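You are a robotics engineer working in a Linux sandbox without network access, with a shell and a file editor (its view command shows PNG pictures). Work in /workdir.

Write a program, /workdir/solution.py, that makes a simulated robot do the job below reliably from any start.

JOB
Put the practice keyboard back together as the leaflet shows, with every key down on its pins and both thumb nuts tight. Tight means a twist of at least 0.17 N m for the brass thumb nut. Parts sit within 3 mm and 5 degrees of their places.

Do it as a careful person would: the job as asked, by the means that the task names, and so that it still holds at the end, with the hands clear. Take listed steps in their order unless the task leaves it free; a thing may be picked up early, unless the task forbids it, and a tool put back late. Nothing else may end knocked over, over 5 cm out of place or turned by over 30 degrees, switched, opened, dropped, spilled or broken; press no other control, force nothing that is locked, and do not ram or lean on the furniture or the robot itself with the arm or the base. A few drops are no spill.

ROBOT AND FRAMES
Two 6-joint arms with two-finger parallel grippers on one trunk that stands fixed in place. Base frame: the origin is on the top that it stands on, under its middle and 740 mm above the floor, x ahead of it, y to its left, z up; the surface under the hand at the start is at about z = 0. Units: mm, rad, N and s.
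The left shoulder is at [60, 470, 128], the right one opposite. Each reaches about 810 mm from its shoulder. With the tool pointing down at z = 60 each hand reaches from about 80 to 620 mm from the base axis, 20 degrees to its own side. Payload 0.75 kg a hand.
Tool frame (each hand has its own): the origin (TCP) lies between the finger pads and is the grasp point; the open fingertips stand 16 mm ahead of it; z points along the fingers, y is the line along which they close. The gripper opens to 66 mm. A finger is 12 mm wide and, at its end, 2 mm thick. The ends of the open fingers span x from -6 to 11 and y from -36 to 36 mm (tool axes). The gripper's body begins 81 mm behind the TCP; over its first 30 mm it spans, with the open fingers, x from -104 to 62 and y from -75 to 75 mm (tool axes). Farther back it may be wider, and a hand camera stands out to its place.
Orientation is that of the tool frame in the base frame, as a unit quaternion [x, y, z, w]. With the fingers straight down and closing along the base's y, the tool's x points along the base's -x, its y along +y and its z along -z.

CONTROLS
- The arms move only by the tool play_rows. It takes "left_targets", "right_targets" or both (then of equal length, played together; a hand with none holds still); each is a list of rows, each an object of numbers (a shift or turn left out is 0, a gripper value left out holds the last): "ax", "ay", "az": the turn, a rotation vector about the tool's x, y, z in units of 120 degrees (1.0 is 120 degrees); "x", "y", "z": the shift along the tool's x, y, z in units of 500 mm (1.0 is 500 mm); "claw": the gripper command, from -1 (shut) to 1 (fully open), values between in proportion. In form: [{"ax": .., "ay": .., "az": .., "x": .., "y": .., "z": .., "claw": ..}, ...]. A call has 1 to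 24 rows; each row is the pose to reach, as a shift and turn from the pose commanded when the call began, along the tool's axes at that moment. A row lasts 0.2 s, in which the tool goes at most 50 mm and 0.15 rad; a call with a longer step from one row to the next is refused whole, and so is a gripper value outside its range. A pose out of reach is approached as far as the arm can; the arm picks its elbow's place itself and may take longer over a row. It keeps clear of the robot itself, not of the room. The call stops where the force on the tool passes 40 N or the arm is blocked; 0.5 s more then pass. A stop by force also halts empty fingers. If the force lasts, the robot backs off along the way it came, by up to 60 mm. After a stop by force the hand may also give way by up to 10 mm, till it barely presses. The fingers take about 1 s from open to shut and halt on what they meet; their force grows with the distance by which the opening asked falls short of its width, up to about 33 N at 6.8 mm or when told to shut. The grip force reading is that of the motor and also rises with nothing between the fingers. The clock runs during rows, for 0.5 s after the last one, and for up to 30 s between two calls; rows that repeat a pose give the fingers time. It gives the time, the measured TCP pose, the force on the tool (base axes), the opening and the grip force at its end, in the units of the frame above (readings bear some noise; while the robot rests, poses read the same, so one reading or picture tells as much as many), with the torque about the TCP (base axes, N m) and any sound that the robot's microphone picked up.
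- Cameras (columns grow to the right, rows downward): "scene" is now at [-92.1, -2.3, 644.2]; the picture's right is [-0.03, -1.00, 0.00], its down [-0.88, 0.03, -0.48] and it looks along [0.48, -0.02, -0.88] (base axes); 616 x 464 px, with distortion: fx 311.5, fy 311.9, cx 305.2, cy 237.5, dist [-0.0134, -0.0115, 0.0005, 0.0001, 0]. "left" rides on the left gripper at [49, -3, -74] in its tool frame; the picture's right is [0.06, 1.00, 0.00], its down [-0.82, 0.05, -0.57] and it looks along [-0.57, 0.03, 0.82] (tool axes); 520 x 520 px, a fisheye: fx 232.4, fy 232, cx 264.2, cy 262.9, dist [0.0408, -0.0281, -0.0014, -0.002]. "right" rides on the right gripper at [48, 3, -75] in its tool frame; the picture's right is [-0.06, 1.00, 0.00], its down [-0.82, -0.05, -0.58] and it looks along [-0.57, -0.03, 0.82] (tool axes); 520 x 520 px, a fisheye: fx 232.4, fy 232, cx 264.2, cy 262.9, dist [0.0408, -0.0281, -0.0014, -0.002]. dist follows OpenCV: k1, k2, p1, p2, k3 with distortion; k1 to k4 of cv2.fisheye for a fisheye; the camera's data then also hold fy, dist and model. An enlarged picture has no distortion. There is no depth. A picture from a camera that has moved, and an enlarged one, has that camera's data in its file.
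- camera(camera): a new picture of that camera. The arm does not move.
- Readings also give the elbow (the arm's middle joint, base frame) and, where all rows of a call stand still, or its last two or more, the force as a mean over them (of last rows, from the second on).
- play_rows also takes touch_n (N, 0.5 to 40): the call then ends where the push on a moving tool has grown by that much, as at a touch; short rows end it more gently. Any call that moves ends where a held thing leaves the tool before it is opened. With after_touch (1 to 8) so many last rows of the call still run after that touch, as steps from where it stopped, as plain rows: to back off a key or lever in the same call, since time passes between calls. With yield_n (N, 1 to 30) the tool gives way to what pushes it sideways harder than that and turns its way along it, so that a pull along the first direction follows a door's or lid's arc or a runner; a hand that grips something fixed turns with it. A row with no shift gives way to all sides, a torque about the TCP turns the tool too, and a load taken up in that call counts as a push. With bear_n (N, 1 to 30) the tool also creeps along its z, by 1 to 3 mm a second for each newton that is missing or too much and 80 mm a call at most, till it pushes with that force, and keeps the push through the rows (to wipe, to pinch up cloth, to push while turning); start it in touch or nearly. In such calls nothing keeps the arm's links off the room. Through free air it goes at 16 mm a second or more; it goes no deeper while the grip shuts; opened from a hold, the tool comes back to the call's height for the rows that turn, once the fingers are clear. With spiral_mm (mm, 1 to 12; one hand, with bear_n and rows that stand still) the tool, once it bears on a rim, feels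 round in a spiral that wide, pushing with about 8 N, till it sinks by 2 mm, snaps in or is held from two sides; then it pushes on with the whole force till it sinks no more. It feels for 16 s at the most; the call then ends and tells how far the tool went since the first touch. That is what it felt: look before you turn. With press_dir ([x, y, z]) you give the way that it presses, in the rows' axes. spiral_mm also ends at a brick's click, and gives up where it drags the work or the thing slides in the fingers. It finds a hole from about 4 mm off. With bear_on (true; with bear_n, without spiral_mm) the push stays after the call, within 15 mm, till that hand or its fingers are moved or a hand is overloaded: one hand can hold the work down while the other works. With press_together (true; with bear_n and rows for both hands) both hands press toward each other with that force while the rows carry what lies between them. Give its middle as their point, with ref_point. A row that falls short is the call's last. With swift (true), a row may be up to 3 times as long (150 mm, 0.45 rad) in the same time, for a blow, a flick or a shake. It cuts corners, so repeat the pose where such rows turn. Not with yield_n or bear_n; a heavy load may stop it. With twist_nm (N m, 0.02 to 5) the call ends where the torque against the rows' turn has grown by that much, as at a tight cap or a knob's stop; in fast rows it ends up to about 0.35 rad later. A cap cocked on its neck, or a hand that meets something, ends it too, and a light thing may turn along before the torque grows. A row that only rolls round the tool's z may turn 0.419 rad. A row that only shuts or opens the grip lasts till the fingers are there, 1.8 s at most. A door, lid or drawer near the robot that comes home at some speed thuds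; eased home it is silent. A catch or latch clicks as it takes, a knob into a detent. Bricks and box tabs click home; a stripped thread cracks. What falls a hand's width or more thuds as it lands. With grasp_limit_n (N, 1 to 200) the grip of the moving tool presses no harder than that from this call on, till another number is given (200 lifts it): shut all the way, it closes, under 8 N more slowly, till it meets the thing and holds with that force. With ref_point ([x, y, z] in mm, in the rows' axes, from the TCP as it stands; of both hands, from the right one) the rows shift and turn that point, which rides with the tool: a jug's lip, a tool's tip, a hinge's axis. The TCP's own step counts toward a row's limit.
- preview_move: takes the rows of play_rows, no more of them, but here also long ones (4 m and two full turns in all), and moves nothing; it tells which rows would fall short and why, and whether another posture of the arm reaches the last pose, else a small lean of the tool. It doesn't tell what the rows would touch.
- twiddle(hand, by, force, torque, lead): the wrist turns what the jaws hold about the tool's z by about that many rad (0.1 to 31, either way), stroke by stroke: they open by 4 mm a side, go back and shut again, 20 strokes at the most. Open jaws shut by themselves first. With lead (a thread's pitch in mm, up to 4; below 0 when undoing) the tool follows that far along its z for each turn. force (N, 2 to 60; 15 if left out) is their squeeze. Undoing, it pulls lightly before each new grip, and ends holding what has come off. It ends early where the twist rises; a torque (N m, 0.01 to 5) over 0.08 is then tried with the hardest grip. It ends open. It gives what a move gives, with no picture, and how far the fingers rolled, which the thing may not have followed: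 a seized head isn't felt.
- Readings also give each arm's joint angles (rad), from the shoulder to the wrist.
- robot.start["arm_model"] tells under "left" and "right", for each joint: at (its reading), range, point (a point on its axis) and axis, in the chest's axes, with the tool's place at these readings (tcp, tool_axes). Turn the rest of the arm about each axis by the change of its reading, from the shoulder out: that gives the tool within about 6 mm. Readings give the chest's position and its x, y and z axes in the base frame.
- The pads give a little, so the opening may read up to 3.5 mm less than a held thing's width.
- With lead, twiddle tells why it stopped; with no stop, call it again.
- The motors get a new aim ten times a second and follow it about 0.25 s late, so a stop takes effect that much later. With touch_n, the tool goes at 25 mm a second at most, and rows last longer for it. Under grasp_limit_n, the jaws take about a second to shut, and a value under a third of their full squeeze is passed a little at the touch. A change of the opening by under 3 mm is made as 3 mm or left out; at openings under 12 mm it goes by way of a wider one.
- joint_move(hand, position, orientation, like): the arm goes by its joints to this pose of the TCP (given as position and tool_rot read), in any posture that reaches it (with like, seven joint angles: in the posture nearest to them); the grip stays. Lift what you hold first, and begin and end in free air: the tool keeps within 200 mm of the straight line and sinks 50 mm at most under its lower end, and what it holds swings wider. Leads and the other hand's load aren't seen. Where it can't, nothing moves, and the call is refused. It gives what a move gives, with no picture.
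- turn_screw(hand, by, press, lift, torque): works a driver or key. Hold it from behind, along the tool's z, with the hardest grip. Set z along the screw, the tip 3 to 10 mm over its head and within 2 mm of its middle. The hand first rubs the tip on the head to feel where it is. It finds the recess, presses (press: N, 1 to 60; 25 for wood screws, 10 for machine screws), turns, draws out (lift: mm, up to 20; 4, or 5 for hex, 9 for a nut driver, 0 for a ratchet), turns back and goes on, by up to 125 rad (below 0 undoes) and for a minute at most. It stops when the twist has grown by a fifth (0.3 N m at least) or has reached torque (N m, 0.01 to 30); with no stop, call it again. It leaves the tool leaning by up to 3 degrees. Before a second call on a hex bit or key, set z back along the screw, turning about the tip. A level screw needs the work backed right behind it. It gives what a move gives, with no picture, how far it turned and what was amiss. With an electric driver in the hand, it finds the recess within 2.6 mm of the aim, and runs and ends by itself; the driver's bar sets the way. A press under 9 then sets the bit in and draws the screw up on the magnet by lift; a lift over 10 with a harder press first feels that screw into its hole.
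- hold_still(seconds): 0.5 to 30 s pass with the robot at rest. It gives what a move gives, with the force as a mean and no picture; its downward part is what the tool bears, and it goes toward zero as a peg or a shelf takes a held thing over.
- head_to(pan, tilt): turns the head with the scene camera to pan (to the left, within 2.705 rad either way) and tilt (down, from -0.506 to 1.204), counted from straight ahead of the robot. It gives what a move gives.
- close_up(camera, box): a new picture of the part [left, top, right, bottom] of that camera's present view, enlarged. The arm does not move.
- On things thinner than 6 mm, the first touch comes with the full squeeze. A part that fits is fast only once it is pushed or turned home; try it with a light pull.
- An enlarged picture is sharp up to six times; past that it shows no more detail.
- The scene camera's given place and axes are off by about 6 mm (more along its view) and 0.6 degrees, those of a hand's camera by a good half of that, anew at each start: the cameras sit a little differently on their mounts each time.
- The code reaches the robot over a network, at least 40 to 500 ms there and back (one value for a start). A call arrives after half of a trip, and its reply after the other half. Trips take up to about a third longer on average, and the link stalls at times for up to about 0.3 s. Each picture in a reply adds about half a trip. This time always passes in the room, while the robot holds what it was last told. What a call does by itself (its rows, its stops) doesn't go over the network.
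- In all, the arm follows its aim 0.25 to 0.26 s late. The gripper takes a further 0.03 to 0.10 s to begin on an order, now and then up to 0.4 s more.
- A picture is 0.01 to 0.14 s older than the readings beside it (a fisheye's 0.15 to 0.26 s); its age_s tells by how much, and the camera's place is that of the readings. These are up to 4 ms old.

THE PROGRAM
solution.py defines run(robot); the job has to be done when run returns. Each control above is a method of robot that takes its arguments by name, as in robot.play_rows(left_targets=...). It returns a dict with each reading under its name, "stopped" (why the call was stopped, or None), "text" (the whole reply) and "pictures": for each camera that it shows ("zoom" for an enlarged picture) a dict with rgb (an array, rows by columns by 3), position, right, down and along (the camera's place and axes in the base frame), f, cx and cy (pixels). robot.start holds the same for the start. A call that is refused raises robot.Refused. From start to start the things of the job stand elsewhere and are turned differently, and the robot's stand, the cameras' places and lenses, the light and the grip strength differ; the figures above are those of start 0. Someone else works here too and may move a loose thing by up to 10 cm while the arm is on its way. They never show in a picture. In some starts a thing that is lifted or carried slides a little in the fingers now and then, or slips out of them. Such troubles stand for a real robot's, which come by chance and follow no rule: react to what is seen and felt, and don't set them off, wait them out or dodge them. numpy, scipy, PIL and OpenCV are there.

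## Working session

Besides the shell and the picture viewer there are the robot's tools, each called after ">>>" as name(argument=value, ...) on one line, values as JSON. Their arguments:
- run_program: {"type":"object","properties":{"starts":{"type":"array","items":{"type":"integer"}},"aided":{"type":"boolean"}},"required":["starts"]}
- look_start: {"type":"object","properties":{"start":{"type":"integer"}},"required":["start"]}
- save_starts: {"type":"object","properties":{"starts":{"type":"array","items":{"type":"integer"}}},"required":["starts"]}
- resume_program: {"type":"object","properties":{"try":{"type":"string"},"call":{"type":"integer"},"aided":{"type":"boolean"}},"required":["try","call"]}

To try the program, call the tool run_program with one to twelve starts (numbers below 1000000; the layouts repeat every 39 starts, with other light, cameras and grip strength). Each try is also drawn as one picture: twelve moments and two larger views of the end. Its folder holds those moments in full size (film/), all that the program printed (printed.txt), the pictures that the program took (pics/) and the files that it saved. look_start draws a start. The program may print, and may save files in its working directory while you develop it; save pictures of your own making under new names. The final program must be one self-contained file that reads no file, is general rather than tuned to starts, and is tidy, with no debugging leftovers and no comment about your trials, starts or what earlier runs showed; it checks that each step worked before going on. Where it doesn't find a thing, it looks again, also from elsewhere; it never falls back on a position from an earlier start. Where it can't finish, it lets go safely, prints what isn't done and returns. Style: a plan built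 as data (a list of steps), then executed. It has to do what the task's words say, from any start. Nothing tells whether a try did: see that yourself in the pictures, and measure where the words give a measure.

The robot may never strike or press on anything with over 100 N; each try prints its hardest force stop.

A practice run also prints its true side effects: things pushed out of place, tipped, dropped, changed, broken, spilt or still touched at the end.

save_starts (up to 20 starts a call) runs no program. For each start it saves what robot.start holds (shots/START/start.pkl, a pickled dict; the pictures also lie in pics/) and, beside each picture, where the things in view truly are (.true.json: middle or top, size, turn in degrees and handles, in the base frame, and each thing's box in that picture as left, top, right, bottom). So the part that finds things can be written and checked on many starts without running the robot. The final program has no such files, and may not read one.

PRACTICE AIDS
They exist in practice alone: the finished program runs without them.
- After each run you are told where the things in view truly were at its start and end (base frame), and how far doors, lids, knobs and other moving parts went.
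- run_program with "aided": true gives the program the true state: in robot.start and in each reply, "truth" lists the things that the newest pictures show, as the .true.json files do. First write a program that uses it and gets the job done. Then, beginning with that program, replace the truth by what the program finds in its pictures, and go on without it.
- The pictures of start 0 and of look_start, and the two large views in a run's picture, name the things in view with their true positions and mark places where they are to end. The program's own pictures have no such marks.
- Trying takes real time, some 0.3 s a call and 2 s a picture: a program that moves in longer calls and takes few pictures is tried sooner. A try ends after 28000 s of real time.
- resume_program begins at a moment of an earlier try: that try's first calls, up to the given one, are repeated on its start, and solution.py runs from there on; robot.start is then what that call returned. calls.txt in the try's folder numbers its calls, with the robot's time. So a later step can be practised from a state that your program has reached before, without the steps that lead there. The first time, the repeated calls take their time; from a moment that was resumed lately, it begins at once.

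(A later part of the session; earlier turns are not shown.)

```bash
cd /workdir && cat src/i_route.py src/j_skills.py src/k_plan.py dev/debug.py
```

```text
# -------------------------------------------------------- grasps and routes

LEANS = (0, 15, -15, 30, -30)
SPARE_GAP, RELEASE_GAP, CLOTH_HEIGHT, HAND_OVER_COST = 18.0, 6.0, 60.0, 7.0

# The tool's pose in the part's frame, the part's width between the fingers, and how little the grasp is liked.
Grasp = namedtuple('Grasp', 'tool width cost')
# An arm takes the part with a grasp: from the other hand, which then holds it at the meeting pose, or from where it
# lies, with the tool tilted sideways by some degrees if something stands close beside it.
Leg = namedtuple('Leg', 'arm grasp meeting tilt', defaults=(None, 0))


@cache
def grasps_of(kind):
    """Grasps across a part from each of its long faces, with the camera to either end and the tool leaning or not."""
    found = []
    skin = kind.shape.skin(1.5)
    tip = TIP * [not kind.round, 1, 1]
    for face in UPRIGHT + OVERTURNED + ([] if kind.round else ON_ITS_SIDE):
        for (rank, station), depth in product(enumerate(kind.stations), kind.depths):
            section = skin[np.abs(skin[:, 0] - station) < 6] @ face.T
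            top, depth = section[:, 2].max(), min(depth, np.ptp(section[:, 2]) - 1.5)
            across = section[section[:, 2] > top - depth, 1]
            for yaw, lean in product(range(0, 360, 30 if kind.round else 180), (0, 5, -5) if kind.round else LEANS):
                R = turn(Z, yaw) @ turn(Y, lean) @ DOWN
                point = np.array([station, (across.min() + across.max()) / 2, top - depth + 5.5 * abs(R[2, 0])])
                cost = 0.5 * rank + abs(lean) / 20 + 0.15 * (12 - depth)
                found.append(Grasp(pose(R=face.T) @ pose(point - R @ tip, R), np.ptp(across), cost))
    return sorted(found, key=lambda grasp: grasp.cost)


def strain(arm, poses):
    """How little an arm likes these poses for their nearness to its limits; infinite if it can't keep them."""
    total = 0.0
    for T in poses:
        q = arm.solve(T)
        if arm.chain.room(q) < 0.1 or q[2] - arm.chain.crook < 0.22:
            return np.inf
        total = max(total, 12 * (0.55 - q[2] + arm.chain.crook), 8 * (0.25 - arm.chain.room(q)))
    return total


def backed(T, distance):
    return T @ pose(-distance * Z)


def taking_pose(part, leg):
    T = part.T @ leg.grasp.tool @ pose(TIP, turn(X, leg.tilt)) @ pose(-TIP)
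    return shifted(T, 0.3 * leg.grasp.width * abs(np.radians(leg.tilt)) * Z)


def room_beside(points, bodies):
    """Clearance of these points, up to 5 mm, from all but the table and the mat."""
    return clearance(points[points[:, 2] > 5], [body for body in bodies if body[0] is not MAT], 5.0)


def pick(bench, arm, part, grasp):
    """The cost of picking a part up with this grasp, and the leg that does it."""
    best = np.inf, None
    for tilt in (0, 7, -7):
        leg = Leg(arm, grasp, tilt=tilt)
        T, cost = taking_pose(part, leg), grasp.cost + 0.3 * abs(tilt)
        if T[2, 2] < -0.75 and cost < best[0]:
            cost += strain(arm, [T, backed(T, 65), shifted(T, 45 * Z)]) + 0.3 * max(0, CLOTH_HEIGHT - apply(T, PALM_SKIN)[:, 2].min())
            if cost < best[0]:
                skin, bodies = apply(T, gripper_skin(grasp.width + SPARE_GAP / 2)), bench.world(part)
                if clearance(skin, bodies, 1.0) > 0.3:
                    best = min(best, (cost + 0.8 * (5 - room_beside(skin, bodies)), leg), key=first)
    return best


def hover_height(place):
    """How far above its place a part is lined up: clear of what guides it, and of the keys."""
    return max(place.entry + 3, KEY_SEAT + KEY_HEIGHT + 4 - place.pose[2, 3])


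def release_height(bench, part, tool, width):
    """How far above this pose the tool has to stay for its fingers to open."""
    skin, bodies = apply(tool, gripper_skin(width + RELEASE_GAP)), bench.keyboard(part)
    low, high = -0.4, 32.0
    while high - low > 0.6:
        height = 0.0 if low < 0 else (low + high) / 2
        low, high = (low, height) if clearance(skin + height * Z, bodies, 2.0) > 1.0 else (height, high)
    return high


def seating(bench, arm, part, grasp, place, drops):
    """The least cost of seating a part held so, and the pose in the frame that it then gets.

    drops remembers the release heights that were already worked out.
    """
    best = np.inf, None
    if len(part.kind.alike) == 1 and (grasp.tool[0, 3] > -15 or grasp.tool[0, 0] < 0):
        return best
    for seat in (place.pose @ alike for alike in part.kind.alike):
        tool = bench.frame @ seat @ grasp.tool
        if tool[2, 2] < -0.75 and abs(tool[2, 1]) < 0.2:
            cost = strain(arm, [tool, shifted(tool, (hover_height(place) + 10) * Z)])
            if cost < best[0]:
                tag = tuple(np.rint(4 * tool + 0.123).ravel())
                if tag not in drops:
                    drops[tag] = release_height(bench, part, tool, grasp.width)
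                best = min(best, (cost + 0.3 * drops[tag] if drops[tag] < place.entry - 2 else np.inf, seat), key=first)
    return best


def meeting_pose(bench, part, giver, held, taken):
    """A pose of the part in which both hands can hold it with these grasps, or None."""
    tools = {giver: held.tool, bench.other(giver): taken.tool}
    left, right = (tools[arm] for arm in bench.arms)
    up, across = -unit(left[:3, 2] + right[:3, 2]), apply(left, -200 * Z) - apply(right, -200 * Z)
    if np.linalg.norm(across) < 200 or left[:3, 2] @ right[:3, 2] < -0.3:
        return None
    skin = gripper_skin(taken.width + SPARE_GAP)
    for T in (taken.tool, backed(taken.tool, 30)):
        if min(shape.distance(apply(inv(B) @ T, skin)).min() for shape, B in gripper(held.tool, held.width + SPARE_GAP)) < 14:
            return None
    across = unit(across - up * (up @ across))
    level = pose(R=np.array([np.cross(across, up), across, up])) @ pose(-(left[:3, 3] + right[:3, 3]) / 2)
    for (x, z), yaw in product(((200, 130), (160, 130), (240, 140), (180, 180)), (0, 25, -25, 50, -50)):
        T = pose((x, 0, z), turn(Z, yaw)) @ level
        if all(strain(arm, [T @ tool, backed(T @ tool, 65)]) < 1 for arm, tool in tools.items()):
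            points = np.vstack([apply(T @ left, skin), apply(T @ right, skin), apply(T, part.kind.skin)])
            if clearance(points, bench.world(part)) > 22:
                return T
    return None


def holding(part):
    return Grasp(inv(part.at), part.width, 0.0)


def route(bench, part, place):
    """The cheapest legs, with up to two hand-overs, after which a hand can seat the part; with their cost."""
    grasps, drops = grasps_of(part.kind), {}

    def cheapest(options):
        return sorted((option for option in options if option[0] < np.inf), key=first)

    def handed(one, two):
        meeting = None if one.arm is two.arm else meeting_pose(bench, part, one.arm, one.grasp, two.grasp)
        return None if meeting is None else two._replace(meeting=meeting)

    if part.holder:
        starts = [(0.0, Leg(part.holder, holding(part)))]
    else:
        starts = cheapest(pick(bench, arm, part, grasp) for arm, grasp in product(bench.arms, grasps))
    best = np.inf, []
    for cost, leg in starts:
        if cost < best[0]:
            best = min(best, (cost + seating(bench, leg.arm, part, leg.grasp, place, drops)[0], [leg]), key=first)
    if best[0] < HAND_OVER_COST + 4 or part.kind.round:
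        return best
    ends = cheapest((grasp.cost + seating(bench, arm, part, grasp, place, drops)[0], Leg(arm, grasp))
                    for arm, grasp in product(bench.arms, grasps))
    for cost, start, end in cheapest((a + b + HAND_OVER_COST, start, end) for (a, start), (b, end) in product(starts, ends)):
        if cost >= best[0]:
            return best
        if leg := handed(start, end):
            return cost, [start, leg]
    for grasp, arm in product(grasps, bench.arms):
        between = Leg(arm, grasp)
        out = next(((cost, start, leg) for cost, start in starts[:40] if (leg := handed(start, between))), None)
        back = out and next(((cost, leg) for cost, end in ends[:40] if (leg := handed(between, end))), None)
        if back:
            return min(best, (out[0] + grasp.cost + back[0] + 2 * HAND_OVER_COST, [*out[1:], back[1]]), key=first)
    return best


# ------------------------------------------------------------------- skills

IN_HAND = spread(1.5, 1.5)
# Views of the frame for calibrating an arm: bearing from the frame's middle, counted from the shoulder's; the tool's
# tilt and its roll joint in degrees; its distance in mm.
CALIBRATION_VIEWS = ((0, 40, 20, 230), (35, 35, -50, 190), (-35, 30, -120, 170), (0, 20, -60, 140), (-30, 45, 60, 170),
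                     (20, 30, 130, 150), (0, 60, 0, 330), (45, 50, 70, 260), (-20, 40, -140, 130), (10, 35, 150, 200))


def survey(bench):
    """Finds the frame, the mat and the parts, and corrects the head camera's pose by the first two."""
    view = bench.overview()
    given = view.T
    T, merit = Finder(view, bench.fixtures).find(KEY_FRAME, UPRIGHT, 8)
    if merit < 0.15:
        raise Trouble('the frame was not found')
    frame = pose(T[:3, 3] * [1, 1, 0], turn(Z, heading(T[:3, 0])))
    view.T = frame @ inv(T) @ view.T
    mat, leaflet, pivot = frame @ MAT_AT, (LEAFLET, frame @ LEAFLET_AT), frame[:3, 3]
    result = best_fit([view], [(FRAME, frame)], [(MAT, mat), leaflet], spread(4, 0.5), pivot, 0.55, 4)
    if result.score < 0.35:
        raise Trouble('the frame was not made out clearly')
    view.T = inv(result.motion) @ view.T
    mat = best_fit([view], [(MAT, mat)], [(FRAME, frame)], spread((5, 5, 0.1), (0.02, 0.02, 1)), pivot, 0.5, 4).motion @ mat
    view.T = inv(fit([view], [(FRAME, frame), (MAT, mat)], [leaflet], spread(3, 0.3), pivot).motion) @ view.T
    bench.frame, bench.scene_error = frame, view.T @ inv(given)
    bench.fixtures += [(MAT, mat), (TRAY, mat), leaflet]
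    log('frame', frame[:3, 3], heading(frame[:3, 0]), merit, result.score)  # dbg
    search(bench, view, bench.parts)


def search(bench, view, parts):
    """Looks for these parts in a view: first for those that lie upright, then for any."""
    finder = Finder(view, bench.world())
    for rests, tries, least in ((UPRIGHT, 7, 0.5), (UPRIGHT + ON_ITS_SIDE + OVERTURNED, 16, 0.2)):
        for part in parts:
            if part.at is None:
                T, merit = finder.find(part.kind, rests, tries)
                if merit > least:
                    part.put(T)
                    finder.learn(*part.body)
                    log('found', part.kind.name, '%.2f' % merit, part.middle.round(), T[2, :3])  # dbg
    keep('search', view, bench.world())  # dbg


def calibrate(bench, side):
    """Shows an arm's camera the frame from all round, and learns from that where the arm truly is."""
    arm = next(arm for arm in bench.arms if arm.side == side)
    middle = apply(bench.frame, FRAME.middle)
    bearing = heading(arm.chain.shoulder - middle)
    for swing, tilt, roll, distance in CALIBRATION_VIEWS:
        R = turn(Z, bearing + swing * arm.chain.sign) @ turn(Y, tilt) @ DOWN
        q = arm.solve(backed(pose(middle, R), distance))
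        if q is None:
            continue
        T = arm.pose(np.r_[q[:5], np.radians(roll)])
        if strain(arm, [T]) == np.inf or clearance(apply(T, gripper_skin(OPEN + 30)) - 20 * Z, bench.world()) < 20:
            continue
        bench.travel(arm, T)
        view = bench.look(arm)
        doubt = spread(*((12, 2.5), (5, 1.2), (3, 0.7))[min(len(arm.sightings), 2)])
        known = [body for body in bench.world() if body[0].owner is not None]
        rough = best_fit([view], known, [], doubt, apply(view.T, 100 * Z), 0.35, 10)
        view.T = inv(rough.motion) @ view.T
        frame, *rest = bench.world()
        fine = best_fit([view], [frame], rest, spread(1.5, 0.5), middle, 0.5, 2)
        view.T = inv(fine.motion) @ view.T
        log('calib', side, (swing, tilt, roll, distance), '%.2f %.2f' % (rough.score, fine.score), fine.count, step_between(arm.eye(), view.T, middle) * [1, 1, 1, 57.3, 57.3, 57.3])  # dbg
        keep('calib', view, bench.world())  # dbg
        if fine.score > 0.42:
            arm.learn(view.T, middle)
    if len(arm.sightings) < 4:
        raise Trouble(f'the {side} arm could not be calibrated')
    bench.travel(arm, pose((330, 200 * arm.chain.sign, 170), DOWN))
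    arm.feel_friction()


def approach_gap(bench, part, leg):
    """The widest opening, up to the usual one, with which the fingers pass what lies beside the part."""
    T, bodies = taking_pose(part, leg), bench.world(part)
    gaps = leg.grasp.width + np.array([SPARE_GAP, 13, 9])
    return next((gap for gap in gaps if room_beside(apply(T, gripper_skin(gap)), bodies) > 3), leg.grasp.width + 6)


def take(bench, part, leg):
    """Looks closely at a part and grips it; gives up early if it isn't where the leg was planned for."""
    arm, giver, planned = leg.arm, part.holder, part.T
    bench.travel(arm, backed(taking_pose(part, leg), 65))
    arm.grip(leg.grasp.width + 35)
    view = bench.look(arm)
    if bench.sight([view], part, spread(4, 2), 4) < 0.4:
        if giver:
            raise Trouble(f'the {part.kind.name} is not seen in the other hand')
        part.put(None)
        search(bench, view, [part])
        return
    if not giver and np.any(np.array(apart(planned, part.T)) > (12, 8)):
        return
    arm.grip(approach_gap(bench, part, leg))
    back = -taking_pose(part, leg)[:3, 2]
    bench.travel(arm, backed(taking_pose(part, leg), 35))
    arm.settle(backed(taking_pose(part, leg), 20), back, within=1.5, passes=2)
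    if bench.sight([bench.look(arm)], part, spread(1.5, 1)) < 0.35:
        arm.glide(backed(arm.pose(), 45))
        return
    arm.settle(backed(taking_pose(part, leg), 15), back, within=0.6, passes=2)
    arm.glide(taking_pose(part, leg))
    arm.grip(0)
    if not -4.5 < arm.gap - leg.grasp.width < 2:
        arm.grip(approach_gap(bench, part, leg))
        arm.glide(backed(arm.pose(), 45))
        raise Trouble(f'the fingers missed the {part.kind.name}')
    part.put(arm.pose() @ inv(leg.grasp.tool), arm)
    if giver:
        giver.grip(part.width + SPARE_GAP)
        giver.glide(backed(giver.pose(), 50))
        bench.park(giver)
    else:
        arm.glide(shifted(arm.pose(), 42 * Z))
    part.width = leg.grasp.width
    check_hold(bench, part, bench.look(arm))


def check_hold(bench, part, view):
    """Measures how a part lies in the hand."""
    if part.holder.gap < part.width - 4.5:
        part.put(None)
        raise Trouble(f'the {part.kind.name} slipped out of the hand')
    if bench.sight([view], part, IN_HAND) < 0.4 and bench.sight([view], part, spread(5, 6), 5) < 0.35:
        raise Trouble(f'the {part.kind.name} is not made out in the hand')


def fetch(bench, place):
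    """Gets a part for this place into a hand that can seat it."""
    for _ in range(8):
        held = [part for part in bench.parts if part.holder]
        loose = [part for part in bench.parts if part.kind is place.kind and not part.place]
        if not held and all(part.at is None for part in loose):
            search(bench, bench.overview(), loose)
        options = [(*route(bench, part, place), part) for part in held or loose if part.at is not None]
        cost, legs, part = min(options, key=first, default=(np.inf, [], None))
        log('route', place.name, '%.1f' % cost, [(leg.arm.side, apply(leg.grasp.tool, TIP).round(), leg.grasp.tool[:3, 2].round(1), leg.tilt) for leg in legs])  # dbg
        if cost == np.inf:
            raise Trouble(f'no {place.kind.name} was found that can be brought to its place')
        if not held:
            bench.park(bench.other(legs[0].arm))
            take(bench, part, legs[0])
        elif len(legs) > 1:
            bench.travel(part.holder, legs[1].meeting @ inv(part.at))
            take(bench, part, legs[1])
        else:
            return part
    raise Trouble(f'the {place.kind.name} was not got hold of')


def astray(bench, part, seat):
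    """How far a part's corners are from those of its seat: the most sideways, and the least and most upward."""
    corners = part.kind.shape.corners
    miss = apply(inv(bench.frame) @ part.T, corners) - apply(seat, corners)
    return np.linalg.norm(miss[:, :2], axis=1).max(), miss[:, 2].min(), miss[:, 2].max()


def line_up(bench, part, seat, height):
    """Brings a held part to rest exactly this far above its seat, ready to go straight down."""
    arm = part.holder

    def tool(up):
        return shifted(bench.frame @ seat, up * Z) @ inv(part.at)

    bench.travel(arm, tool(height + 16))
    arm.settle(tool(height + 5), within=2, passes=2)
    for attempt in range(6):
        view = bench.look(arm)
        bench.sight_frame(view)
        check_hold(bench, part, view)
        aside, low, high = astray(bench, part, seat)
        log(' lined', '%.2f %.1f %.1f' % (aside, low - height, high - height), (inv(shifted(seat, height * Z)) @ inv(bench.frame) @ part.T)[:3, 3])  # dbg
        if attempt and aside < 0.35 + 0.12 * attempt and high - low < 1.5:
            return
        arm.settle(tool(height))
    raise Trouble(f'the {part.kind.name} could not be lined up')


def lower(bench, part, place):
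    """Lines a held part up, lets it down onto what guides it and lets go."""
    arm = part.holder
    seat = seating(bench, arm, part, holding(part), place, {})[1]
    line_up(bench, part, seat, hover_height(place))
    drop = release_height(bench, part, bench.frame @ seat @ inv(part.at), part.width)
    for height in (max(place.entry - 7, drop), drop + 0.3):
        arm.glide(shifted(arm.pose(), (height - np.mean(astray(bench, part, seat)[1:])) * Z))
        view = bench.look(arm)
        bench.sight_frame(view)
        check_hold(bench, part, view)
        aside, low, high = astray(bench, part, seat)
        log(' lowered', '%.2f %.1f %.1f' % (aside, low - height, high - height), (inv(shifted(seat, height * Z)) @ inv(bench.frame) @ part.T)[:3, 3])  # dbg
        if high > height + 3.5:
            arm.glide(shifted(arm.pose(), (hover_height(place) + 5 - low) * Z))
            raise Trouble(f'the {part.kind.name} caught on the way down')
    arm.grip(part.width + RELEASE_GAP)
    part.put(bench.frame @ seat, place=place)
    arm.glide(shifted(arm.pose(), 22 * Z))
    arm.grip(50)
    view = bench.look(arm)
    bench.sight_frame(view, without=part)
    score = bench.sight([view], part, spread((0.7, 0.7, 3), (0.7, 1.5, 0.7)))
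    log(' SEATED', place.name, '%.2f' % score, np.array(astray(bench, part, seat)))  # dbg


def fit_part(bench, place):
    lower(bench, fetch(bench, place), place)


# ----------------------------------------------------------------- the plan

Step = namedtuple('Step', 'what action arguments')

PLAN = ([Step('finding the frame and the parts', survey, ())]
        + [Step(f'calibrating the {side} arm', calibrate, (side,)) for side in ('left', 'right')]
        + [Step(f'seating the {place.name}', fit_part, (place,)) for place in PLACES[:-2]])


def run(robot):
    bench = Bench(robot)
    for step in PLAN:
        for _ in range(3):
            log('==', step.what, 't', bench.arms[0].reply['t'], bench.arms[1].reply['t'])  # dbg
            try:
                step.action(bench, *step.arguments)
                break
            except Trouble as trouble:
                print(f'{step.what}: {trouble}')
                log('TROUBLE', trouble)  # dbg
        else:
            return
    for arm in bench.arms:
        bench.park(arm)


import pickle, time, os
np.set_printoptions(precision=2, suppress=True, linewidth=220)
_LOG = open('log.txt', 'w'); _T0 = time.time(); _N = [0]
def log(*a):
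    print('%4.0f' % (time.time() - _T0), *a, file=_LOG); _LOG.flush()
def keep(name, view, world):
    _N[0] += 1
    shapes = {id(v): k for k, v in globals().items() if isinstance(v, Shape)}
    shapes.update({id(v): f'WHITE_KEYS[{i}]' for i, v in enumerate(WHITE_KEYS)}); shapes.update({id(v): f'FINGERS[{i}]' for i, v in FINGERS.items()})
    d = {k: v for k, v in view.__dict__.items() if k not in ('log', 'rgb', 'grippers')}
    d['png'] = cv2.imencode('.png', view.rgb)[1]
    pickle.dump((d, [(shapes[id(s)], T) for s, T in world], [(shapes[id(s)], T) for s, T in view.grippers]), open('k%03d_%s.pkl' % (_N[0], name), 'wb'))
    log('    [k%03d]' % _N[0])
```

```bash
cd /workdir && grep -n "white key E" runs/016_start12/log.txt | head; awk '/seating the white key D/{f=1} f' runs/016_start12/log.txt | cut -c1-200 | head -150
```

```text
6:  38 found white key E 0.81 [ 334. -273.   21.] [-0.   -0.01  1.  ]
243: 466 == seating the white key E t 277.5 355.3
244: 466 route white key E 0.8 [('right', array([-40.,   0.,   9.]), array([ 0.3, -0. , -1. ]), 0)]
247: 477   sight white key E 0.88 203 [-0.39 -0.9  -1.12  0.14 -0.17 -0.11] sd [0.19 0.22 0.72 0.58 1.55 0.08]
253: 485   sight white key E 0.94 216 [-0.22 -0.   -0.18 -0.16 -0.16  0.01] sd [0.11 0.14 0.52 0.38 0.86 0.06]
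259: 500   sight white key E 0.90 199 [ 0.23  0.62  0.52 -0.32 -0.22 -0.31] sd [0.15 0.11 0.46 0.32 1.21 0.06]
261: 500 route white key E 0.0 [('right', array([-41.,   0.,   9.]), array([ 0.3,  0. , -1. ]), 0)]
266: 522   sight white key E 0.90 193 [-0.01  0.22  0.71  0.07 -0.51  0.3 ] sd [0.12 0.15 0.52 1.29 0.36 0.07]
273: 533   sight white key E 0.91 191 [ 0.01  0.05 -0.    0.07  0.14  0.09] sd [0.11 0.15 0.5  1.22 0.35 0.06]
280: 544   sight white key E 0.91 194 [-0.03  0.05  0.07  0.1  -0.07  0.07] sd [0.11 0.15 0.51 1.21 0.35 0.07]
 365 == seating the white key D t 268.9 171.7
 365 route white key D 1.8 [('right', array([-62.,   0.,   9.]), array([ 0.3, -0. , -1. ]), 0)]
 365   travel left [280. 470. 280.] via 2 margin 2.0 q [ 0.04 -0.48  1.85  0.    1.72  0.04]
 372   travel right [ 491. -340.   95.] via 2 margin 7.0 q [0.15 0.3  1.64 0.32 1.14 1.59]
 376   grip right 48.1 48.0 0.1 None
 377   sight white key D 0.88 176 [ 0.45 -0.67 -0.59 -0.28  0.14 -0.28] sd [0.23 0.25 0.86 0.95 1.86 0.09]
 377     [k033]
 378   grip right 31.1 31.0 0.1 None
 378   travel right [ 491. -332.   66.] via 0 margin 3.8 q [0.17 0.35 1.68 0.32 1.06 1.59]
 381   settle right [ 1.6   0.61 -0.23] [ 0.21 -0.47  0.26] [-0.35  1.32 -0.5   4.08 -7.65 -9.15] F [0.8, -0.4, 1.9]
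 384   settle right [-1.2   1.22 -0.36] [-0.17  0.25 -0.  ] [ 4.27  0.29  0.33 -3.17  2.66  6.75] F [-1.2, -0.8, 1.2]
 384   sight white key D 0.93 192 [-0.3   0.04 -0.3   0.21 -0.07  0.03] sd [0.12 0.18 0.52 0.48 0.93 0.06]
 384     [k034]
 387   settle right [ 1.09 -1.39  1.2 ] [ 0.12 -0.17 -0.41] [-4.19 -2.29 -0.39  1.86 -1.19  1.88] F [1.1, -0.4, 1.6]
 389   settle right [-0.53 -0.83  0.22] [-0.31  0.19  0.08] [ 0.39 -0.15 -1.64 -6.42  5.44  3.66] F [1.7, 0.1, 1.9]
 390   glide right [-0.34 -0.13 -0.07] [ 0.08 -0.01  0.17] [-0.86 -0.56  1.51  2.02 -0.11 -5.1 ] F [0.9, -1.3, 1.6]
 395   grip right 0 11.8 33.2 None
 401   glide right [-2.68  0.5  -2.95] [-0.28  0.49  0.25] [ 3.67  2.31  6.27 -3.5   0.6   0.95] F [-0.3, 0.1, -4.9]
 402   sight white key D 0.91 182 [ 0.23 -0.8   0.65 -0.71  0.11 -0.26] sd [0.15 0.17 0.42 0.4  1.26 0.07]
 402     [k035]
 402 route white key D 0.0 [('right', array([-61.,   0.,   8.]), array([ 0.3, -0. , -1. ]), 0)]
 402   travel right [339.  48. 120.] via 4 margin 2.5 q [ 1.15  0.78  0.75 -0.21  1.49 -2.01]
 421   settle right [-0.35  0.77 -0.32] [-0.01  0.45 -0.09] [ -1.32   7.5  -14.19   7.39   9.65  -2.19] F [4.3, 9.5, 0.9]
 422   frame 0.71 0.66 659 [ 0.86 -0.78 -1.3   0.2  -0.09  0.26]
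 422   sight white key D 0.94 181 [-0.09  0.31  0.32  0.13 -0.25  0.3 ] sd [0.17 0.15 0.43 1.28 0.42 0.06]
 422     [k036]
 422  lined 2.27 5.1 6.3 [-1.09  1.9   5.61]
 426   settle right [-0.53  0.02  0.01] [ 0.18 -0.25 -0.08] [ 1.96 -5.58 11.04 -3.55 -8.87  5.81] F [-0.9, -3.0, 0.3]
 429   settle right [-0.28  0.32  1.22] [ 0.28 -0.25  0.28] [ 1.26 -7.03  9.67 -2.1  -9.42 -1.24] F [1.2, 1.5, 0.9]
 432   settle right [ 0.21 -0.03  0.28] [ 0.09  0.27 -0.22] [-1.92  1.78 -5.01  4.78  4.02  0.84] F [0.7, -0.3, 1.4]
 433   frame 0.70 0.66 665 [-0.05 -0.18 -0.06  0.06 -0.08 -0.04]
 433   sight white key D 0.95 180 [-0.01  0.06  0.06  0.06 -0.01  0.08] sd [0.17 0.15 0.45 1.26 0.43 0.06]
 433     [k037]
 433  lined 0.54 -0.6 0.8 [ 0.21  0.2  -0.01]
 437   settle right [-0.09  0.57 -0.09] [-0.21 -0.06  0.3 ] [ 1.22  4.59 -7.95 -1.89  5.17 -5.49] F [0.5, 0.9, 1.3]
 440   settle right [-0.35 -0.54 -3.26] [-0.02 -0.05 -0.23] [  0.67  -2.09  14.88  -1.81 -11.32   7.79] F [-0.6, -0.5, 0.8]
 443   settle right [-0.08 -0.37  2.15] [-0.06 -0.04  0.14] [ 0.13 -2.31 -2.8  -0.58  4.95 -3.77] F [-0.1, 0.1, 0.3]
 444   frame 0.68 0.65 670 [ 0.06  0.16 -0.02 -0.01 -0.06  0.05]
 445   sight white key D 0.94 180 [-0.01  0.07 -0.01  0.15 -0.02  0.06] sd [0.17 0.15 0.44 1.27 0.42 0.06]
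 445     [k038]
 445  lined 0.51 2.2 2.2 [ 0.08 -0.12  2.19]
 447   glide right [-0.16  0.63  1.1 ] [0.06 0.06 0.1 ] [ 0.2   1.45 -6.5   1.63  3.96 -2.74] F [1.6, 0.7, 1.1]
 448   frame 0.71 0.65 656 [-0.05  0.04 -0.1   0.02 -0.01 -0.  ]
 448   sight white key D 0.95 180 [ 0.02  0.01 -0.    0.09  0.04  0.01] sd [0.16 0.15 0.43 1.24 0.4  0.06]
 448     [k039]
 448  lowered 1.07 0.9 1.4 [-0.08  0.63  1.09]
 456   glide right [0.37 0.13 2.03] [-0.02 -0.08 -0.01] [-0.03 -0.18 -6.26 -1.07  6.1  -1.28] F [1.0, 0.7, 2.6]
 458   frame 0.71 0.63 625 [-0.13 -0.28  0.2  -0.02 -0.02 -0.05]
 458   sight white key D 0.94 162 [-0.07 -0.09 -0.02 -0.1  -0.05 -0.09] sd [0.18 0.15 0.48 1.19 0.42 0.07]
 458     [k040]
 458  lowered 1.16 1.9 1.9 [0.23 0.77 1.9 ]
 462   grip right 19.1 18.9 0.0 None
 463   glide right [-1.05 -0.52 -2.89] [-0.38  0.38 -0.1 ] [ 0.26  5.63 -1.9   3.48  5.27  0.4 ] F [0.8, 0.6, -3.0]
 465   grip right 50 49.9 0.0 None
 465   frame 0.70 0.63 700 [ 0.05  0.2   0.14 -0.02  0.07  0.01]
 466   sight white key D 0.90 179 [ 0.13  0.45  0.7   0.   -0.36  0.24] sd [0.2  0.1  0.7  0.67 0.62 0.07]
 466     [k041]
 466  SEATED white key D 0.90 [0.95 0.01 1.38]
 466 == seating the white key E t 277.5 355.3
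 466 route white key E 0.8 [('right', array([-40.,   0.,   9.]), array([ 0.3, -0. , -1. ]), 0)]
 466   travel right [ 338. -318.   95.] via 2 margin 2.0 q [ 0.31 -0.13  2.21  0.33  0.97  1.71]
 477   grip right 48.1 49.9 0.0 None
 477   sight white key E 0.88 203 [-0.39 -0.9  -1.12  0.14 -0.17 -0.11] sd [0.19 0.22 0.72 0.58 1.55 0.08]
 477     [k042]
 479   grip right 31.1 30.7 0.0 None
 479   travel right [ 338. -312.   65.] via 0 margin 2.6 q [ 0.34 -0.07  2.26  0.36  0.85  1.69]
 482   settle right [ 1.13 -1.03  0.56] [-0.09 -0.25 -0.25] [-2.44 -2.07 -0.16 -3.75 -2.4   3.81] F [0.4, 0.0, 2.0]
 484   settle right [-0.38  0.49  0.63] [-0.15  0.12  0.29] [ 2.85  0.03 -3.32 -3.94  6.09  1.88] F [1.8, -0.4, 2.3]
 485   sight white key E 0.94 216 [-0.22 -0.   -0.18 -0.16 -0.16  0.01] sd [0.11 0.14 0.52 0.38 0.86 0.06]
 485     [k043]
 487   settle right [0.33 0.24 0.35] [ 0.18 -0.05 -0.12] [-1.24 -0.7   0.08  3.92 -0.99 -1.89] F [0.4, 0.2, 2.0]
 489   glide right [-0.77 -0.56 -1.03] [-0.03  0.41  0.1 ] [-2.43  3.82 -0.47  2.19  4.76 -4.59] F [1.4, -0.1, 2.6]
 493   grip right 0 11.8 33.2 None
 499   glide right [-1.91 -0.11 -1.01] [-0.33  0.47  0.08] [ 3.61  1.83  0.75 -4.66  5.89  6.54] F [0.0, -0.3, -4.9]
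 500   sight white key E 0.90 199 [ 0.23  0.62  0.52 -0.32 -0.22 -0.31] sd [0.15 0.11 0.46 0.32 1.21 0.06]
 500     [k044]
 500 route white key E 0.0 [('right', array([-41.,   0.,   9.]), array([ 0.3,  0. , -1. ]), 0)]
 500   travel right [361.  19. 120.] via 2 margin 2.5 q [ 1.09  0.68  0.94 -0.2   1.38 -2.05]
 518   settle right [-1.19 -0.87 -3.69] [-0.19  0.62  0.01] [-1.71  1.94  6.98  8.48 -1.81 -2.26] F [-2.8, -6.7, -1.2]
 521   settle right [-0.29  1.15  0.67] [ 0.39 -0.27 -0.03] [ 1.91 -3.21  4.39 -2.03 -8.52  4.75] F [2.5, 4.2, 0.9]
 522   frame 0.73 0.67 567 [-0.1  -0.1   0.08  0.11  0.01 -0.  ]
 522   sight white key E 0.90 193 [-0.01  0.22  0.71  0.07 -0.51  0.3 ] sd [0.12 0.15 0.52 1.29 0.36 0.07]
 522     [k045]
 522  lined 2.42 4.8 8.0 [0.19 1.96 6.62]
 526   settle right [ 0.73 -0.1   2.58] [ 0.18  0.03 -0.  ] [-1.99 -2.23 -4.72  2.37  3.77 -3.15] F [0.6, 0.8, 1.4]
 529   settle right [ 0.35 -0.06  0.42] [-0.19  0.02  0.12] [-0.33  2.61 -6.16 -0.53  5.9  -3.86] F [0.5, -0.9, 0.5]
 532   settle right [-0.73 -0.94 -2.7 ] [-0.4   0.21 -0.17] [ 0.54  3.39  2.34 -0.2   2.96  2.92] F [-1.8, -5.8, -0.2]
 533   frame 0.71 0.66 596 [-0.   -0.2  -0.16  0.02  0.07 -0.  ]
 533   sight white key E 0.91 191 [ 0.01  0.05 -0.    0.07  0.14  0.09] sd [0.11 0.15 0.5  1.22 0.35 0.06]
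 533     [k046]
 533  lined 1.14 -3.3 -2.1 [-0.76 -0.72 -2.74]
 537   settle right [-0.08  1.48  2.12] [ 0.32 -0.08 -0.06] [ 0.97  0.39 -7.51  1.09  1.95  1.59] F [-1.2, -2.2, 0.3]
 540   settle right [-0.36 -0.79 -1.36] [-0.26 -0.19 -0.03] [ 1.75 -0.92  6.76 -5.45 -2.52  3.53] F [-2.1, -4.1, -1.2]
 543   settle right [0.71 0.45 0.76] [ 0.35  0.1  -0.01] [-2.32 -1.13 -0.79  4.37 -3.22 -1.76] F [1.1, 0.9, 1.5]
 544   frame 0.72 0.68 591 [-0.04  0.01 -0.08 -0.02  0.01  0.1 ]
 544   sight white key E 0.91 194 [-0.03  0.05  0.07  0.1  -0.07  0.07] sd [0.11 0.15 0.51 1.21 0.35 0.07]
 544     [k047]
 544  lined 1.24 0.8 1.0 [0.82 0.83 0.86]
 548   settle right [-0.91  0.16  0.39] [ 0.1  -0.01  0.34] [ 1.2  -4.07  6.03  0.9  -4.6  -3.93] F [0.8, 1.2, 1.6]
 551   settle right [0.67 0.39 0.43] [ 0.02 -0.11  0.  ] [-0.23  1.8  -4.34 -1.51  1.27 -0.48] F [1.4, 1.4, 1.6]
 554   settle right [ 0.87 -0.8  -0.62] [-0.12  0.18  0.03] [-2.82  1.54 -1.24  2.4   2.14 -4.18] F [1.1, 1.5, 0.8]
 555   frame 0.73 0.66 589 [ 0.24 -0.13 -0.15  0.03  0.01 -0.1 ]
 555   sight white key E 0.92 193 [ 0.01  0.02 -0.13 -0.02  0.09  0.04] sd [0.11 0.15 0.5  1.25 0.35 0.06]
 555     [k048]
 555  lined 0.99 -1.3 -0.2 [ 0.55 -0.4  -0.78]
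 559   settle right [-0.77 -0.95  0.14] [-0.21 -0.17 -0.25] [ 2.23 -2.83  5.09 -5.09  1.37  6.92] F [-0.5, -2.9, -0.4]
 562   settle right [-0.01  0.96  1.05] [ 0.36  0.01 -0.09] [-0.17 -1.05 -1.63  2.64 -2.47  1.8 ] F [-1.0, -1.3, 0.7]
 565   settle right [0.82 0.05 0.04] [-0.17 -0.07  0.09] [-0.54  3.52 -6.26 -1.91  4.32 -3.09] F [1.1, 1.6, 0.3]
 566   frame 0.71 0.65 575 [-0.34  0.06  0.29 -0.02 -0.03  0.07]
 566   sight white key E 0.91 192 [ 0.02  0.01 -0.07 -0.03  0.08  0.05] sd [0.12 0.15 0.51 1.26 0.35 0.06]
 566     [k049]
 566  lined 1.38 -0.4 -0.2 [ 1.3   0.2  -0.29]
 570   settle right [-0.94  0.12 -0.3 ] [ 0.16  0.09 -0.15] [ 0.84 -2.35  4.96  2.04 -3.51  4.16] F [1.5, 1.3, 1.6]
 574   settle right [-0.05  0.52  0.33] [-0.03  0.08  0.32] [-0.12  1.77 -4.53  1.94  2.46 -6.62] F [1.8, 2.1, 2.2]
 577   settle right [ 0.84 -0.97 -1.95] [-0.16  0.06 -0.39] [-1.78  2.71  1.49 -1.    0.06  5.34] F [0.7, -1.1, 1.0]
 578   frame 0.73 0.67 594 [ 0.23  0.06  0.03  0.05  0.06 -0.03]
 578   sight white key E 0.91 193 [-0.    0.02 -0.04  0.    0.04  0.01] sd [0.12 0.15 0.51 1.27 0.36 0.06]
 578     [k050]
 578  lined 1.83 -2.2 -2.0 [ 0.59 -1.14 -2.07]
 582   settle right [-0.26  0.13 -0.66] [-0.06 -0.09  0.26] [ 1.   -0.42  3.23 -1.57 -3.27 -2.68] F [2.1, 3.3, 1.2]
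 585   settle right [-0.69  0.07 -0.94] [ 0.07 -0.01 -0.1 ] [ 1.18 -1.35  5.61 -0.26 -4.55  4.17] F [1.6, 3.0, 0.7]
 588   settle right [ 0.33 -0.17  1.78] [-0.   -0.17  0.26] [ 0.07 -2.8  -0.44 -2.11  0.88 -4.68] F [0.8, 1.8, 1.7]
 588 TROUBLE the white key E could not be lined up
 588 == seating the white key E t 277.5 464.3
 588 route white key E 0.0 [('right', array([-41.,  -0.,   8.]), array([ 0.3, -0. , -1. ]), 0)]
 588   travel right [361.  18. 119.] via 0 margin 2.0 q [ 1.09  0.68  0.93 -0.2   1.39 -2.04]
 593   settle right [-0.03 -0.66 -1.19] [-0.09  0.31  0.05] [-2.01  0.74  1.73  4.54  0.55 -3.4 ] F [-0.4, -1.9, 0.9]
 594   frame 0.73 0.68 590 [-0.09  0.03 -0.22 -0.03 -0.05 -0.01]
 594   sight white key E 0.91 193 [-0.    0.01  0.07  0.01 -0.03  0.03] sd [0.12 0.15 0.51 1.26 0.35 0.06]
 594     [k051]
 594  lined 0.59 3.3 4.6 [ 0.01 -0.4   3.85]
 598   settle right [0.04 0.34 1.26] [-0.01 -0.21 -0.4 ] [ 1.77  1.24 -5.8  -4.35  5.14  8.22] F [-1.5, -3.2, -0.5]
 601   settle right [ 0.09 -1.04 -1.61] [-0.3   0.14 -0.05] [-0.92  1.9   1.53 -0.02  2.31 -0.68] F [-2.9, -5.5, -1.3]
 604   settle right [-0.32  0.6  -0.41] [ 0.12 -0.02  0.13] [ 0.67 -0.3   1.97  0.7  -3.99 -0.68] F [-1.5, -4.0, -1.0]
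 605   frame 0.72 0.67 594 [ 0.04  0.   -0.09 -0.03 -0.06  0.03]
 605   sight white key E 0.91 193 [0.02 0.   0.03 0.   0.   0.01] sd [0.12 0.15 0.51 1.25 0.35 0.07]
 605     [k052]
 605  lined 1.15 -0.4 -0.1 [-0.2   0.96 -0.3 ]
 608   settle right [-0.17  0.32  0.47] [-0.13  0.15  0.06] [ 0.03  3.24 -7.83  1.85  7.18 -3.07] F [-2.7, -6.2, -1.5]
 611   settle right [-0.73 -1.19 -0.54] [-0.23  0.03 -0.11] [ 0.79 -2.32  5.83 -1.59  1.04  2.69] F [-1.6, -5.4, -0.6]
 614   settle right [ 0.15 -0.33 -0.22] [-0.05  0.02  0.04] [-0.56 -0.31  1.22  0.17 -0.29 -1.31] F [-3.8, -9.7, -1.6]
 615   frame 0.72 0.66 580 [-0.17  0.08  0.05  0.04  0.03 -0.01]
 615   sight white key E 0.92 193 [-0.03  0.   -0.05 -0.08  0.06 -0.01] sd [0.12 0.15 0.5  1.27 0.35 0.06]
 615     [k053]
 615  lined 0.45 -0.5 -0.2 [ 0.36 -0.17 -0.36]
 619   glide right [1.36 2.66 5.82] [ 0.66 -0.38 -0.06] [  0.27  -0.62 -17.14  -0.71   4.66   0.23] F [0.5, 0.7, 3.6]
 621   frame 0.71 0.66 578 [0.06 0.07 0.15 0.05 0.03 0.04]
 621   sight white key E 0.91 194 [-0.   -0.01  0.12 -0.11 -0.05 -0.  ] sd [0.12 0.15 0.51 1.27 0.36 0.07]
 621     [k054]
 621  lowered 3.27 5.1 6.9 [1.83 2.57 6.1 ]
```

```bash
cd /workdir && cat dev/x6.py | head -80; cat show.py; cat dev/lib.py; head -c 3000 runs/018_start12/log.txt
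```

```text
def run(robot):
    A=Arm(robot,'left');ch=A.chain
    T=pose((350,90,150),turn(Z,-180)@DOWN)
    A.follow([ch.solve(T)])
    A.call(robot.joint_move,hand='left',position=T[:3,3].tolist(),orientation=Rotation.from_matrix(T[:3,:3]).as_quat().tolist());q0=A.aim=ch.solve(T)
    def rec(tag):log(tag,((A.q-A.aim)*1000).round(1),((np.array(A.reply['left_joint angles'])[JOINTS]-A.aim)*1000).round(0),step_between(ch.pose(A.aim),ch.pose(A.q))[:3].round(1),A.reply['t'])
    def to(*Ts,**kw):A.play([ch.solve(t) for t in Ts],**kw)
    rec('start');one=np.ones(6)/1000
    for k in range(3):to(T);rec('null')
    for k in range(5):to(shifted(T,[0,0,.01*k+.01]));rec('tiny')
    for k in range(6):to(T@pose(R=turn(Z*.003*(k+1))));rec('roll')
    for k in range(14):to(shifted(T,[0,0,-1-k]));rec('z1')
    T=shifted(T,[0,0,-14])
    for k in range(5):to(*[shifted(T,[0,0,-2*k-.2*i-.2]) for i in range(10)]);rec('z.2x10')
    T=shifted(T,[0,0,-10])
    for k in range(4):to(*[shifted(T,[0,0,-3*k-i-1]) for i in range(3)],touch_n=30);rec('touch')
    log(A.reply['text'])
exec(open('/workdir/dev/lib.py').read())
# show.py run cols scale n1 n2 ... [box=l,t,r,b] [raw]
args=[a for a in sys.argv[4:] if a.isdigit()];box=next((eval(a[4:]) for a in sys.argv if a.startswith('box=')),None);ims=[]
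for n in map(int,args):
    v,W=kept(sys.argv[1],n);W=W+[g for g in v.grippers if g[0].owner is not None];v.grippers=[g for g in v.grippers if g[0].owner is None]
    ims.append(overlay(v,W,[] if 'raw' in sys.argv else None,float(sys.argv[3]),1.2,box=box))
sheet(ims,int(sys.argv[2]))
import glob,pickle,json,sys,time
for _f in sorted(glob.glob('/workdir/src/*.py')): exec(compile(open(_f).read(),_f,'exec'))
from PIL import Image
def log(*a):print(*a)
def keep(*a,**k):pass
np.set_printoptions(precision=2,suppress=True,linewidth=200)
def loadpic(path):
    path=path[:-4] if path.endswith('.png') else path
    c=json.load(open(path+'.json'));c['rgb']=np.array(Image.open(path+'.png').convert('RGB'));return c
def overlay(view,world,bodies=None,scale=2,gain=1.0,colour=(0,255,255),box=None):
    im=np.clip(cv2.resize(view.rgb,None,fx=scale,fy=scale,interpolation=cv2.INTER_CUBIC).astype(float)*gain,0,255).astype(np.uint8)
    bodies=[i for i in range(len(world)) if world[i][0].owner is not None] if bodies is None else bodies
    if len(bodies):
        e=Edges(view,[world[i] for i in bodies]+[w for i,w in enumerate(world) if i not in bodies]+view.grippers,len(bodies),pitch=3,limit=6000)
        for p in e.pixels:
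            u,v=np.rint((p+.5)*scale-.5).astype(int);im[v,u]=colour
            if scale>=3: im[v:v+2,u:u+2]=colour
    if box is not None: im=im[int(box[1]*scale):int(box[3]*scale),int(box[0]*scale):int(box[2]*scale)]
    return im
def sheet(ims,cols,out='/workdir/pics/tmp.png',scale=1):
    h=max(i.shape[0] for i in ims);w=max(i.shape[1] for i in ims);rows=-(-len(ims)//cols)
    M=np.zeros((h*rows,w*cols,3),np.uint8)
    for k,i in enumerate(ims):M[k//cols*h:k//cols*h+i.shape[0],k%cols*w:k%cols*w+i.shape[1]]=i
    if scale!=1:M=cv2.resize(M,None,fx=scale,fy=scale,interpolation=cv2.INTER_AREA)
    Image.fromarray(M).save(out)
MAT0=Shape([box((-161,161),(-428,428),(0,8),'mat','wood',sharp=0)])
NAMES={'red-':0,'oran':1,'yell':2,'gree':3,'teal':4,'blue':5,'purp':6,'pink':7}
def truth_world(truth,y0):
    W=[(FRAME,pose((402.7,y0,0))),(MAT0,pose((331,y0,0)))]
    for t in truth:
        n=t['name'][:4]
        if t['tilt']>0: continue
        sh=WHITE_KEYS[NAMES[n]] if n in NAMES else {'blac':BLACK_KEY,'chee':CHEEK,'fron':SLAT}[n]
        R=turn(Z,t['yaw']+{'chee':90,'fron':0}.get(n,90))
        W.append((sh,pose(np.array(t['centre'])-R@sh.middle,R)))
        W[-1][1][2,3]=t['foot_top_z'][0]
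    return W
def darkmask(view):
    g=cv2.GaussianBlur(view.rgb,(0,0),1.5).astype(float);d=((g.max(2)<62)&(g.max(2)-g.min(2)<22)).astype(np.uint8)
    d=cv2.morphologyEx(d,cv2.MORPH_OPEN,np.ones((3,3)))
    n,l=cv2.connectedComponents(d);m=l==l[505,260];m[:215]=0
    return cv2.dilate(m.astype(np.uint8),np.ones((11,11)))>0
def render(view,world,step=1):
    w,h=view.size;uv=np.stack(np.meshgrid(np.arange(0,w,step),np.arange(0,h,step)),-1)
    r=view.rays(uv.reshape(-1,2));c=np.concatenate([trace(world,view.T[:3,3],r[i:i+20000])[3] for i in range(0,len(r),20000)])
    return (np.exp(c)-14).reshape(uv.shape[0],uv.shape[1],3).clip(0,255).astype(np.uint8)
def refine(items,shape,sig_pose,sig_face=1.0,reach=3,cam=False):
    """items: (views, world, body indices sharing one motion[, masks]); returns offsets of the faces of shape"""
    nf=len(shape.solids)*6;H=np.eye(nf)/sig_face**2;g=np.zeros(nf)
    for views,world,B in items:
        Js=[];Ks=[];os_=[];ws=[]
        for v in views:
            e=Edges(v,world+v.grippers,len(B),pitch=3,limit=3000)
            if not len(e):continue
            off,bel=e.match(reach);K=np.zeros((len(e),nf))
            for i in range(len(e)):
                sh,T=world[e.body[i]]
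                if sh is not shape:continue
                s=e.sample[i];o=sh.owner[s];ed=sh.edge[s]
                sl=e.slope[i]@T[:3,:3]
                if ed<12:
                    ax=ed//4;sb,sc=divmod(ed%4,2);fa,fb=2*((ax+1)%3)+sb,2*((ax+2)%3)+sc
                    N=np.linalg.inv(np.array([sh.normals[o,fa],sh.normals[o,fb],sh.along[s]]))
                    K[i,6*o+fa]=sl@N[:,0];K[i,6*o+fb]=sl@N[:,1]
                else:
                    r=unit((apply(inv(T),e.points[i])-sh.centre[o])*[1,1,0]);K[i,6*o]=sl@r;K[i,6*o+1]=sl[0];K[i,6*o+2]=sl[1]
                    if ed<14:K[i,6*o+4+ed-12]=sl[2]*(2*(ed-12)-1)
            Js.append(e.jacobian(world[B[0]][1][:3,3]));Ks.append(K);os_.append(off);ws.append(bel/(1+(off/1.5)**2)/np.hypot(.45,.12/e.scale)**2/6)
        if not Js:continue
        J,K,o,w=np.vstack(Js),np.vstack(Ks),np.concatenate(os_),np.concatenate(ws)
        A=np.linalg.inv(J.T@(J*w[:,None])+np.diag(sig_pose**-2.));C=K.T@(J*w[:,None])
        H+=K.T@(K*w[:,None])-C@A@C.T;g+=K.T@(w*o)-C@A@(J.T@(w*o))
    x=np.linalg.solve(H,g);sd=np.sqrt(np.diag(np.linalg.inv(H)))
    for i,s in enumerate(shape.solids):
        c=s.corners;lo,hi=c.reshape(8,3).min(0),c.reshape(8,3).max(0);d=x[6*i:6*i+6];u=sd[6*i:6*i+6]
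        if s.round:print(i,s.top,'rod x %.2f y %.2f r %.2f z %.2f %.2f'%(shape.centre[i,0]+d[1],shape.centre[i,1]+d[2],shape.radius[i]+d[0],lo[2]-d[4],hi[2]+d[5]),'d',d[[1,2,0,4,5]],'sd',u[[1,2,0,4,5]])
        else:print(i,s.top,np.c_[lo-d[::2],hi+d[1::2]].ravel(),'d',d,'sd',u)
    return x
def mosaic0(tiles,f=900.):
    vs=[View(t) for t in tiles];span=np.array([[(-.5-v.c)/v.f,(v.size-.5-v.c)/v.f] for v in vs]).reshape(-1,2)
    c=-span.min(0)*f;size=tuple((np.ptp(span,axis=0)*f).astype(int));rgb=np.zeros((size[1],size[0],3),np.uint8)
    for v in vs:
        M=np.c_[np.diag(f/v.f),c-v.c*f/v.f]
        cv2.warpAffine(v.rgb,M,size,rgb,cv2.INTER_LINEAR,cv2.BORDER_TRANSPARENT)
    return View(dict(tiles[0],rgb=rgb,f=f,cx=c[0],cy=c[1]))
Y0={0:-70,32:-70,1:80,25:80,28:80,36:80,4:30,11:30,17:30,22:30,30:30,38:30}
def kept(run,n):
    f=glob.glob(f'/workdir/runs/{run}/k{n:03d}_*.pkl')[0];d,W,G=pickle.load(open(f,'rb'));rgb=cv2.imdecode(d.pop('png'),1)
    v=View(dict(right=X,down=Y,along=Z,position=X,f=1,cx=0,cy=0,rgb=rgb));v.__dict__.update(d)
    v.grippers=[(eval(s),T) for s,T in G];return v,[(eval(s),T) for s,T in W]
   7 start [-5.1  8.7  9.9  1.4  1.8  2.9] [-4.  8.  9.  2.  1.  3.] [ 0.2  3.3 -7.1] 8.0
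   7 null [-5.   8.7  9.8  1.4  1.7  2.9] [-4.  8.  9.  2.  1.  3.] [ 0.2  3.2 -7.1] 8.9
   8 null [-5.   8.9  9.9  1.4  1.7  2.9] [-4.  8.  9.  2.  1.  3.] [ 0.2  3.2 -7.1] 9.8
   9 null [-4.9  9.6  9.2  1.4  1.8  2.9] [-4. 10.  9.  2.  1.  3.] [ 0.2  3.1 -7.3] 10.8
  10 tiny [-4.9  9.6  9.2  1.5  1.7  3. ] [-4. 10.  9.  2.  1.  3.] [ 0.2  3.  -7.3] 11.7
  10 tiny [-4.9  9.8  9.2  1.5  1.6  3. ] [-4. 10.  9.  2.  1.  3.] [ 0.2  3.  -7.4] 12.6
  11 tiny [-4.8  9.8  9.2  1.5  1.5  3. ] [-4. 10.  9.  2.  1.  3.] [ 0.2  3.  -7.4] 13.5
  12 tiny [-4.8  9.8  9.2  1.5  1.5  3. ] [-4. 10.  9.  2.  1.  3.] [ 0.2  3.  -7.4] 14.4
  12 tiny [-4.6 10.2  8.7  1.6  1.6  3. ] [-4. 10.  8.  2.  1.  3.] [ 0.2  2.8 -7.5] 15.3
  13 roll [-4.6 10.2  8.6  1.6  1.8  6. ] [-4. 10.  8.  2.  1.  6.] [ 0.2  2.8 -7.4] 16.2
  14 roll [-4.4 10.5  8.1  1.7  1.4  9.1] [-4. 10.  8.  2.  1.  9.] [ 0.2  2.6 -7.4] 17.1
  15 roll [-3.6 11.1  7.7 -1.8 -6.7  5.1] [-4. 12.  8. -2. -7.  5.] [ 1.5  1.4 -7.6] 18.1
  16 roll [-2.8 10.9  8.1 -1.7 -5.   8.3] [-3. 12.  8. -2. -6.  8.] [ 0.9  1.5 -7.6] 19.0
  16 roll [-2.7 11.1  7.8 -1.8 -1.5  5.6] [-3. 12.  8. -2. -2.  6.] [ 0.5  2.  -7.6] 19.9
  17 roll [-2.9 12.1  8.1 -1.8  0.5  7.5] [-3. 12.  8. -2.  0.  7.] [ 0.3  2.4 -8.2] 20.8
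  18 z1 [-2.6 12.   5.1  0.3  3.4 -6.2] [-3. 12.  5.  0.  3. -6.] [-0.   2.  -7.2] 21.7
  19 z1 [-3.  11.6  2.5  0.1  2.3 -5.8] [-3. 12.  2.  0.  2. -6.] [ 0.6  1.5 -6.3] 22.6
  20 z1 [-3.1 11.4 -0.   0.4  2.7 -5.8] [-3. 11. -0.  0.  3. -6.] [ 0.9  1.1 -5.5] 23.5
  20 z1 [-3.  11.2 -2.4  0.4  5.7 -5.8] [-3. 12. -2.  0.  6. -6.] [ 0.8  1.2 -4.7] 24.4
  21 z1 [-2.7 11.   0.7  0.6  2.6 -5.7] [-3. 11.  1.  0.  3. -6.] [ 0.6  1.1 -5.4] 25.3
  22 z1 [-2.6 10.8 -1.7  0.3  6.  -5.7] [-3. 11. -2.  0.  6. -6.] [ 0.5  1.2 -4.7] 26.3
  23 z1 [-2.5 10.3 -1.6  0.1  3.9 -4.2] [-3. 11. -1.  0.  4. -4.] [ 0.8  0.9 -4.4] 27.2
  24 z1 [-2.2 10.4  0.3  0.6  4.1 -4.1] [-3. 10.  0.  0.  4. -4.] [ 0.3  1.2 -5. ] 28.1
  25 z1 [-2.1 10.  -1.3  0.6  5.4 -4.1] [-3. 10. -2.  0.  5. -4.] [ 0.3  1.1 -4.4] 29.1
  25 z1 [-2.2 11.  -4.2  0.2  6.5 -4.1] [-3. 11. -4.  0.  6. -4.] [ 0.7  0.8 -4. ] 30.0
  26 z1 [-2.4 13.  -6.7  0.1  4.9 -4.1] [-3. 13. -7.  0.  4. -4.] [ 1.3  0.1 -4.3] 30.9
  27 z1 [-2.1 12.4 -2.2  0.2  2.8 -4.1] [-3. 12. -3.  0.  3. -4.] [ 0.8  0.6 -5.3] 31.9
  27 z1 [-2.3 11.6  0.6  0.1  1.4 -4.1] [-3. 12.  1.  0.  2. -4.] [ 0.6  0.9 -5.7] 32.8
  29 z1 [-2.3 11.3 -1.4  0.1  3.  -4.1] [-3. 12. -2.  0.  3. -4.] [ 0.7  0.8 -5. ] 33.6
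  31 z.2x10 [-2.1 11.3 -1.8  0.6  4.5 -4.1] [-3. 13. -2.  0.  4. -4.] [ 0.5  0.9 -4.9] 36.4
  33 z.2x10 [-2.4 10.5 -0.2  2.   3.3 -4.2] [-3. 11.  0.  2.  3. -4.] [ 0.3  0.9 -4.9] 39.1
  35 z.2x10 [-2.3 10.2  1.7  2.   1.9 -4.2] [-3. 10.  2.  2.  2. -4.] [ 0.1  1.1 -5.3] 41.8
  37 z.2x10 [-2.4  9.6  4.2  1.7  1.6 -4.2] [-3. 10.  4.  2.  1. -4.] [-0.2  1.6 -5.8] 44.5
  40 z.2x10 [-2.3 10.5  0.7  2.   2.1 -4.2] [-3. 11.
```

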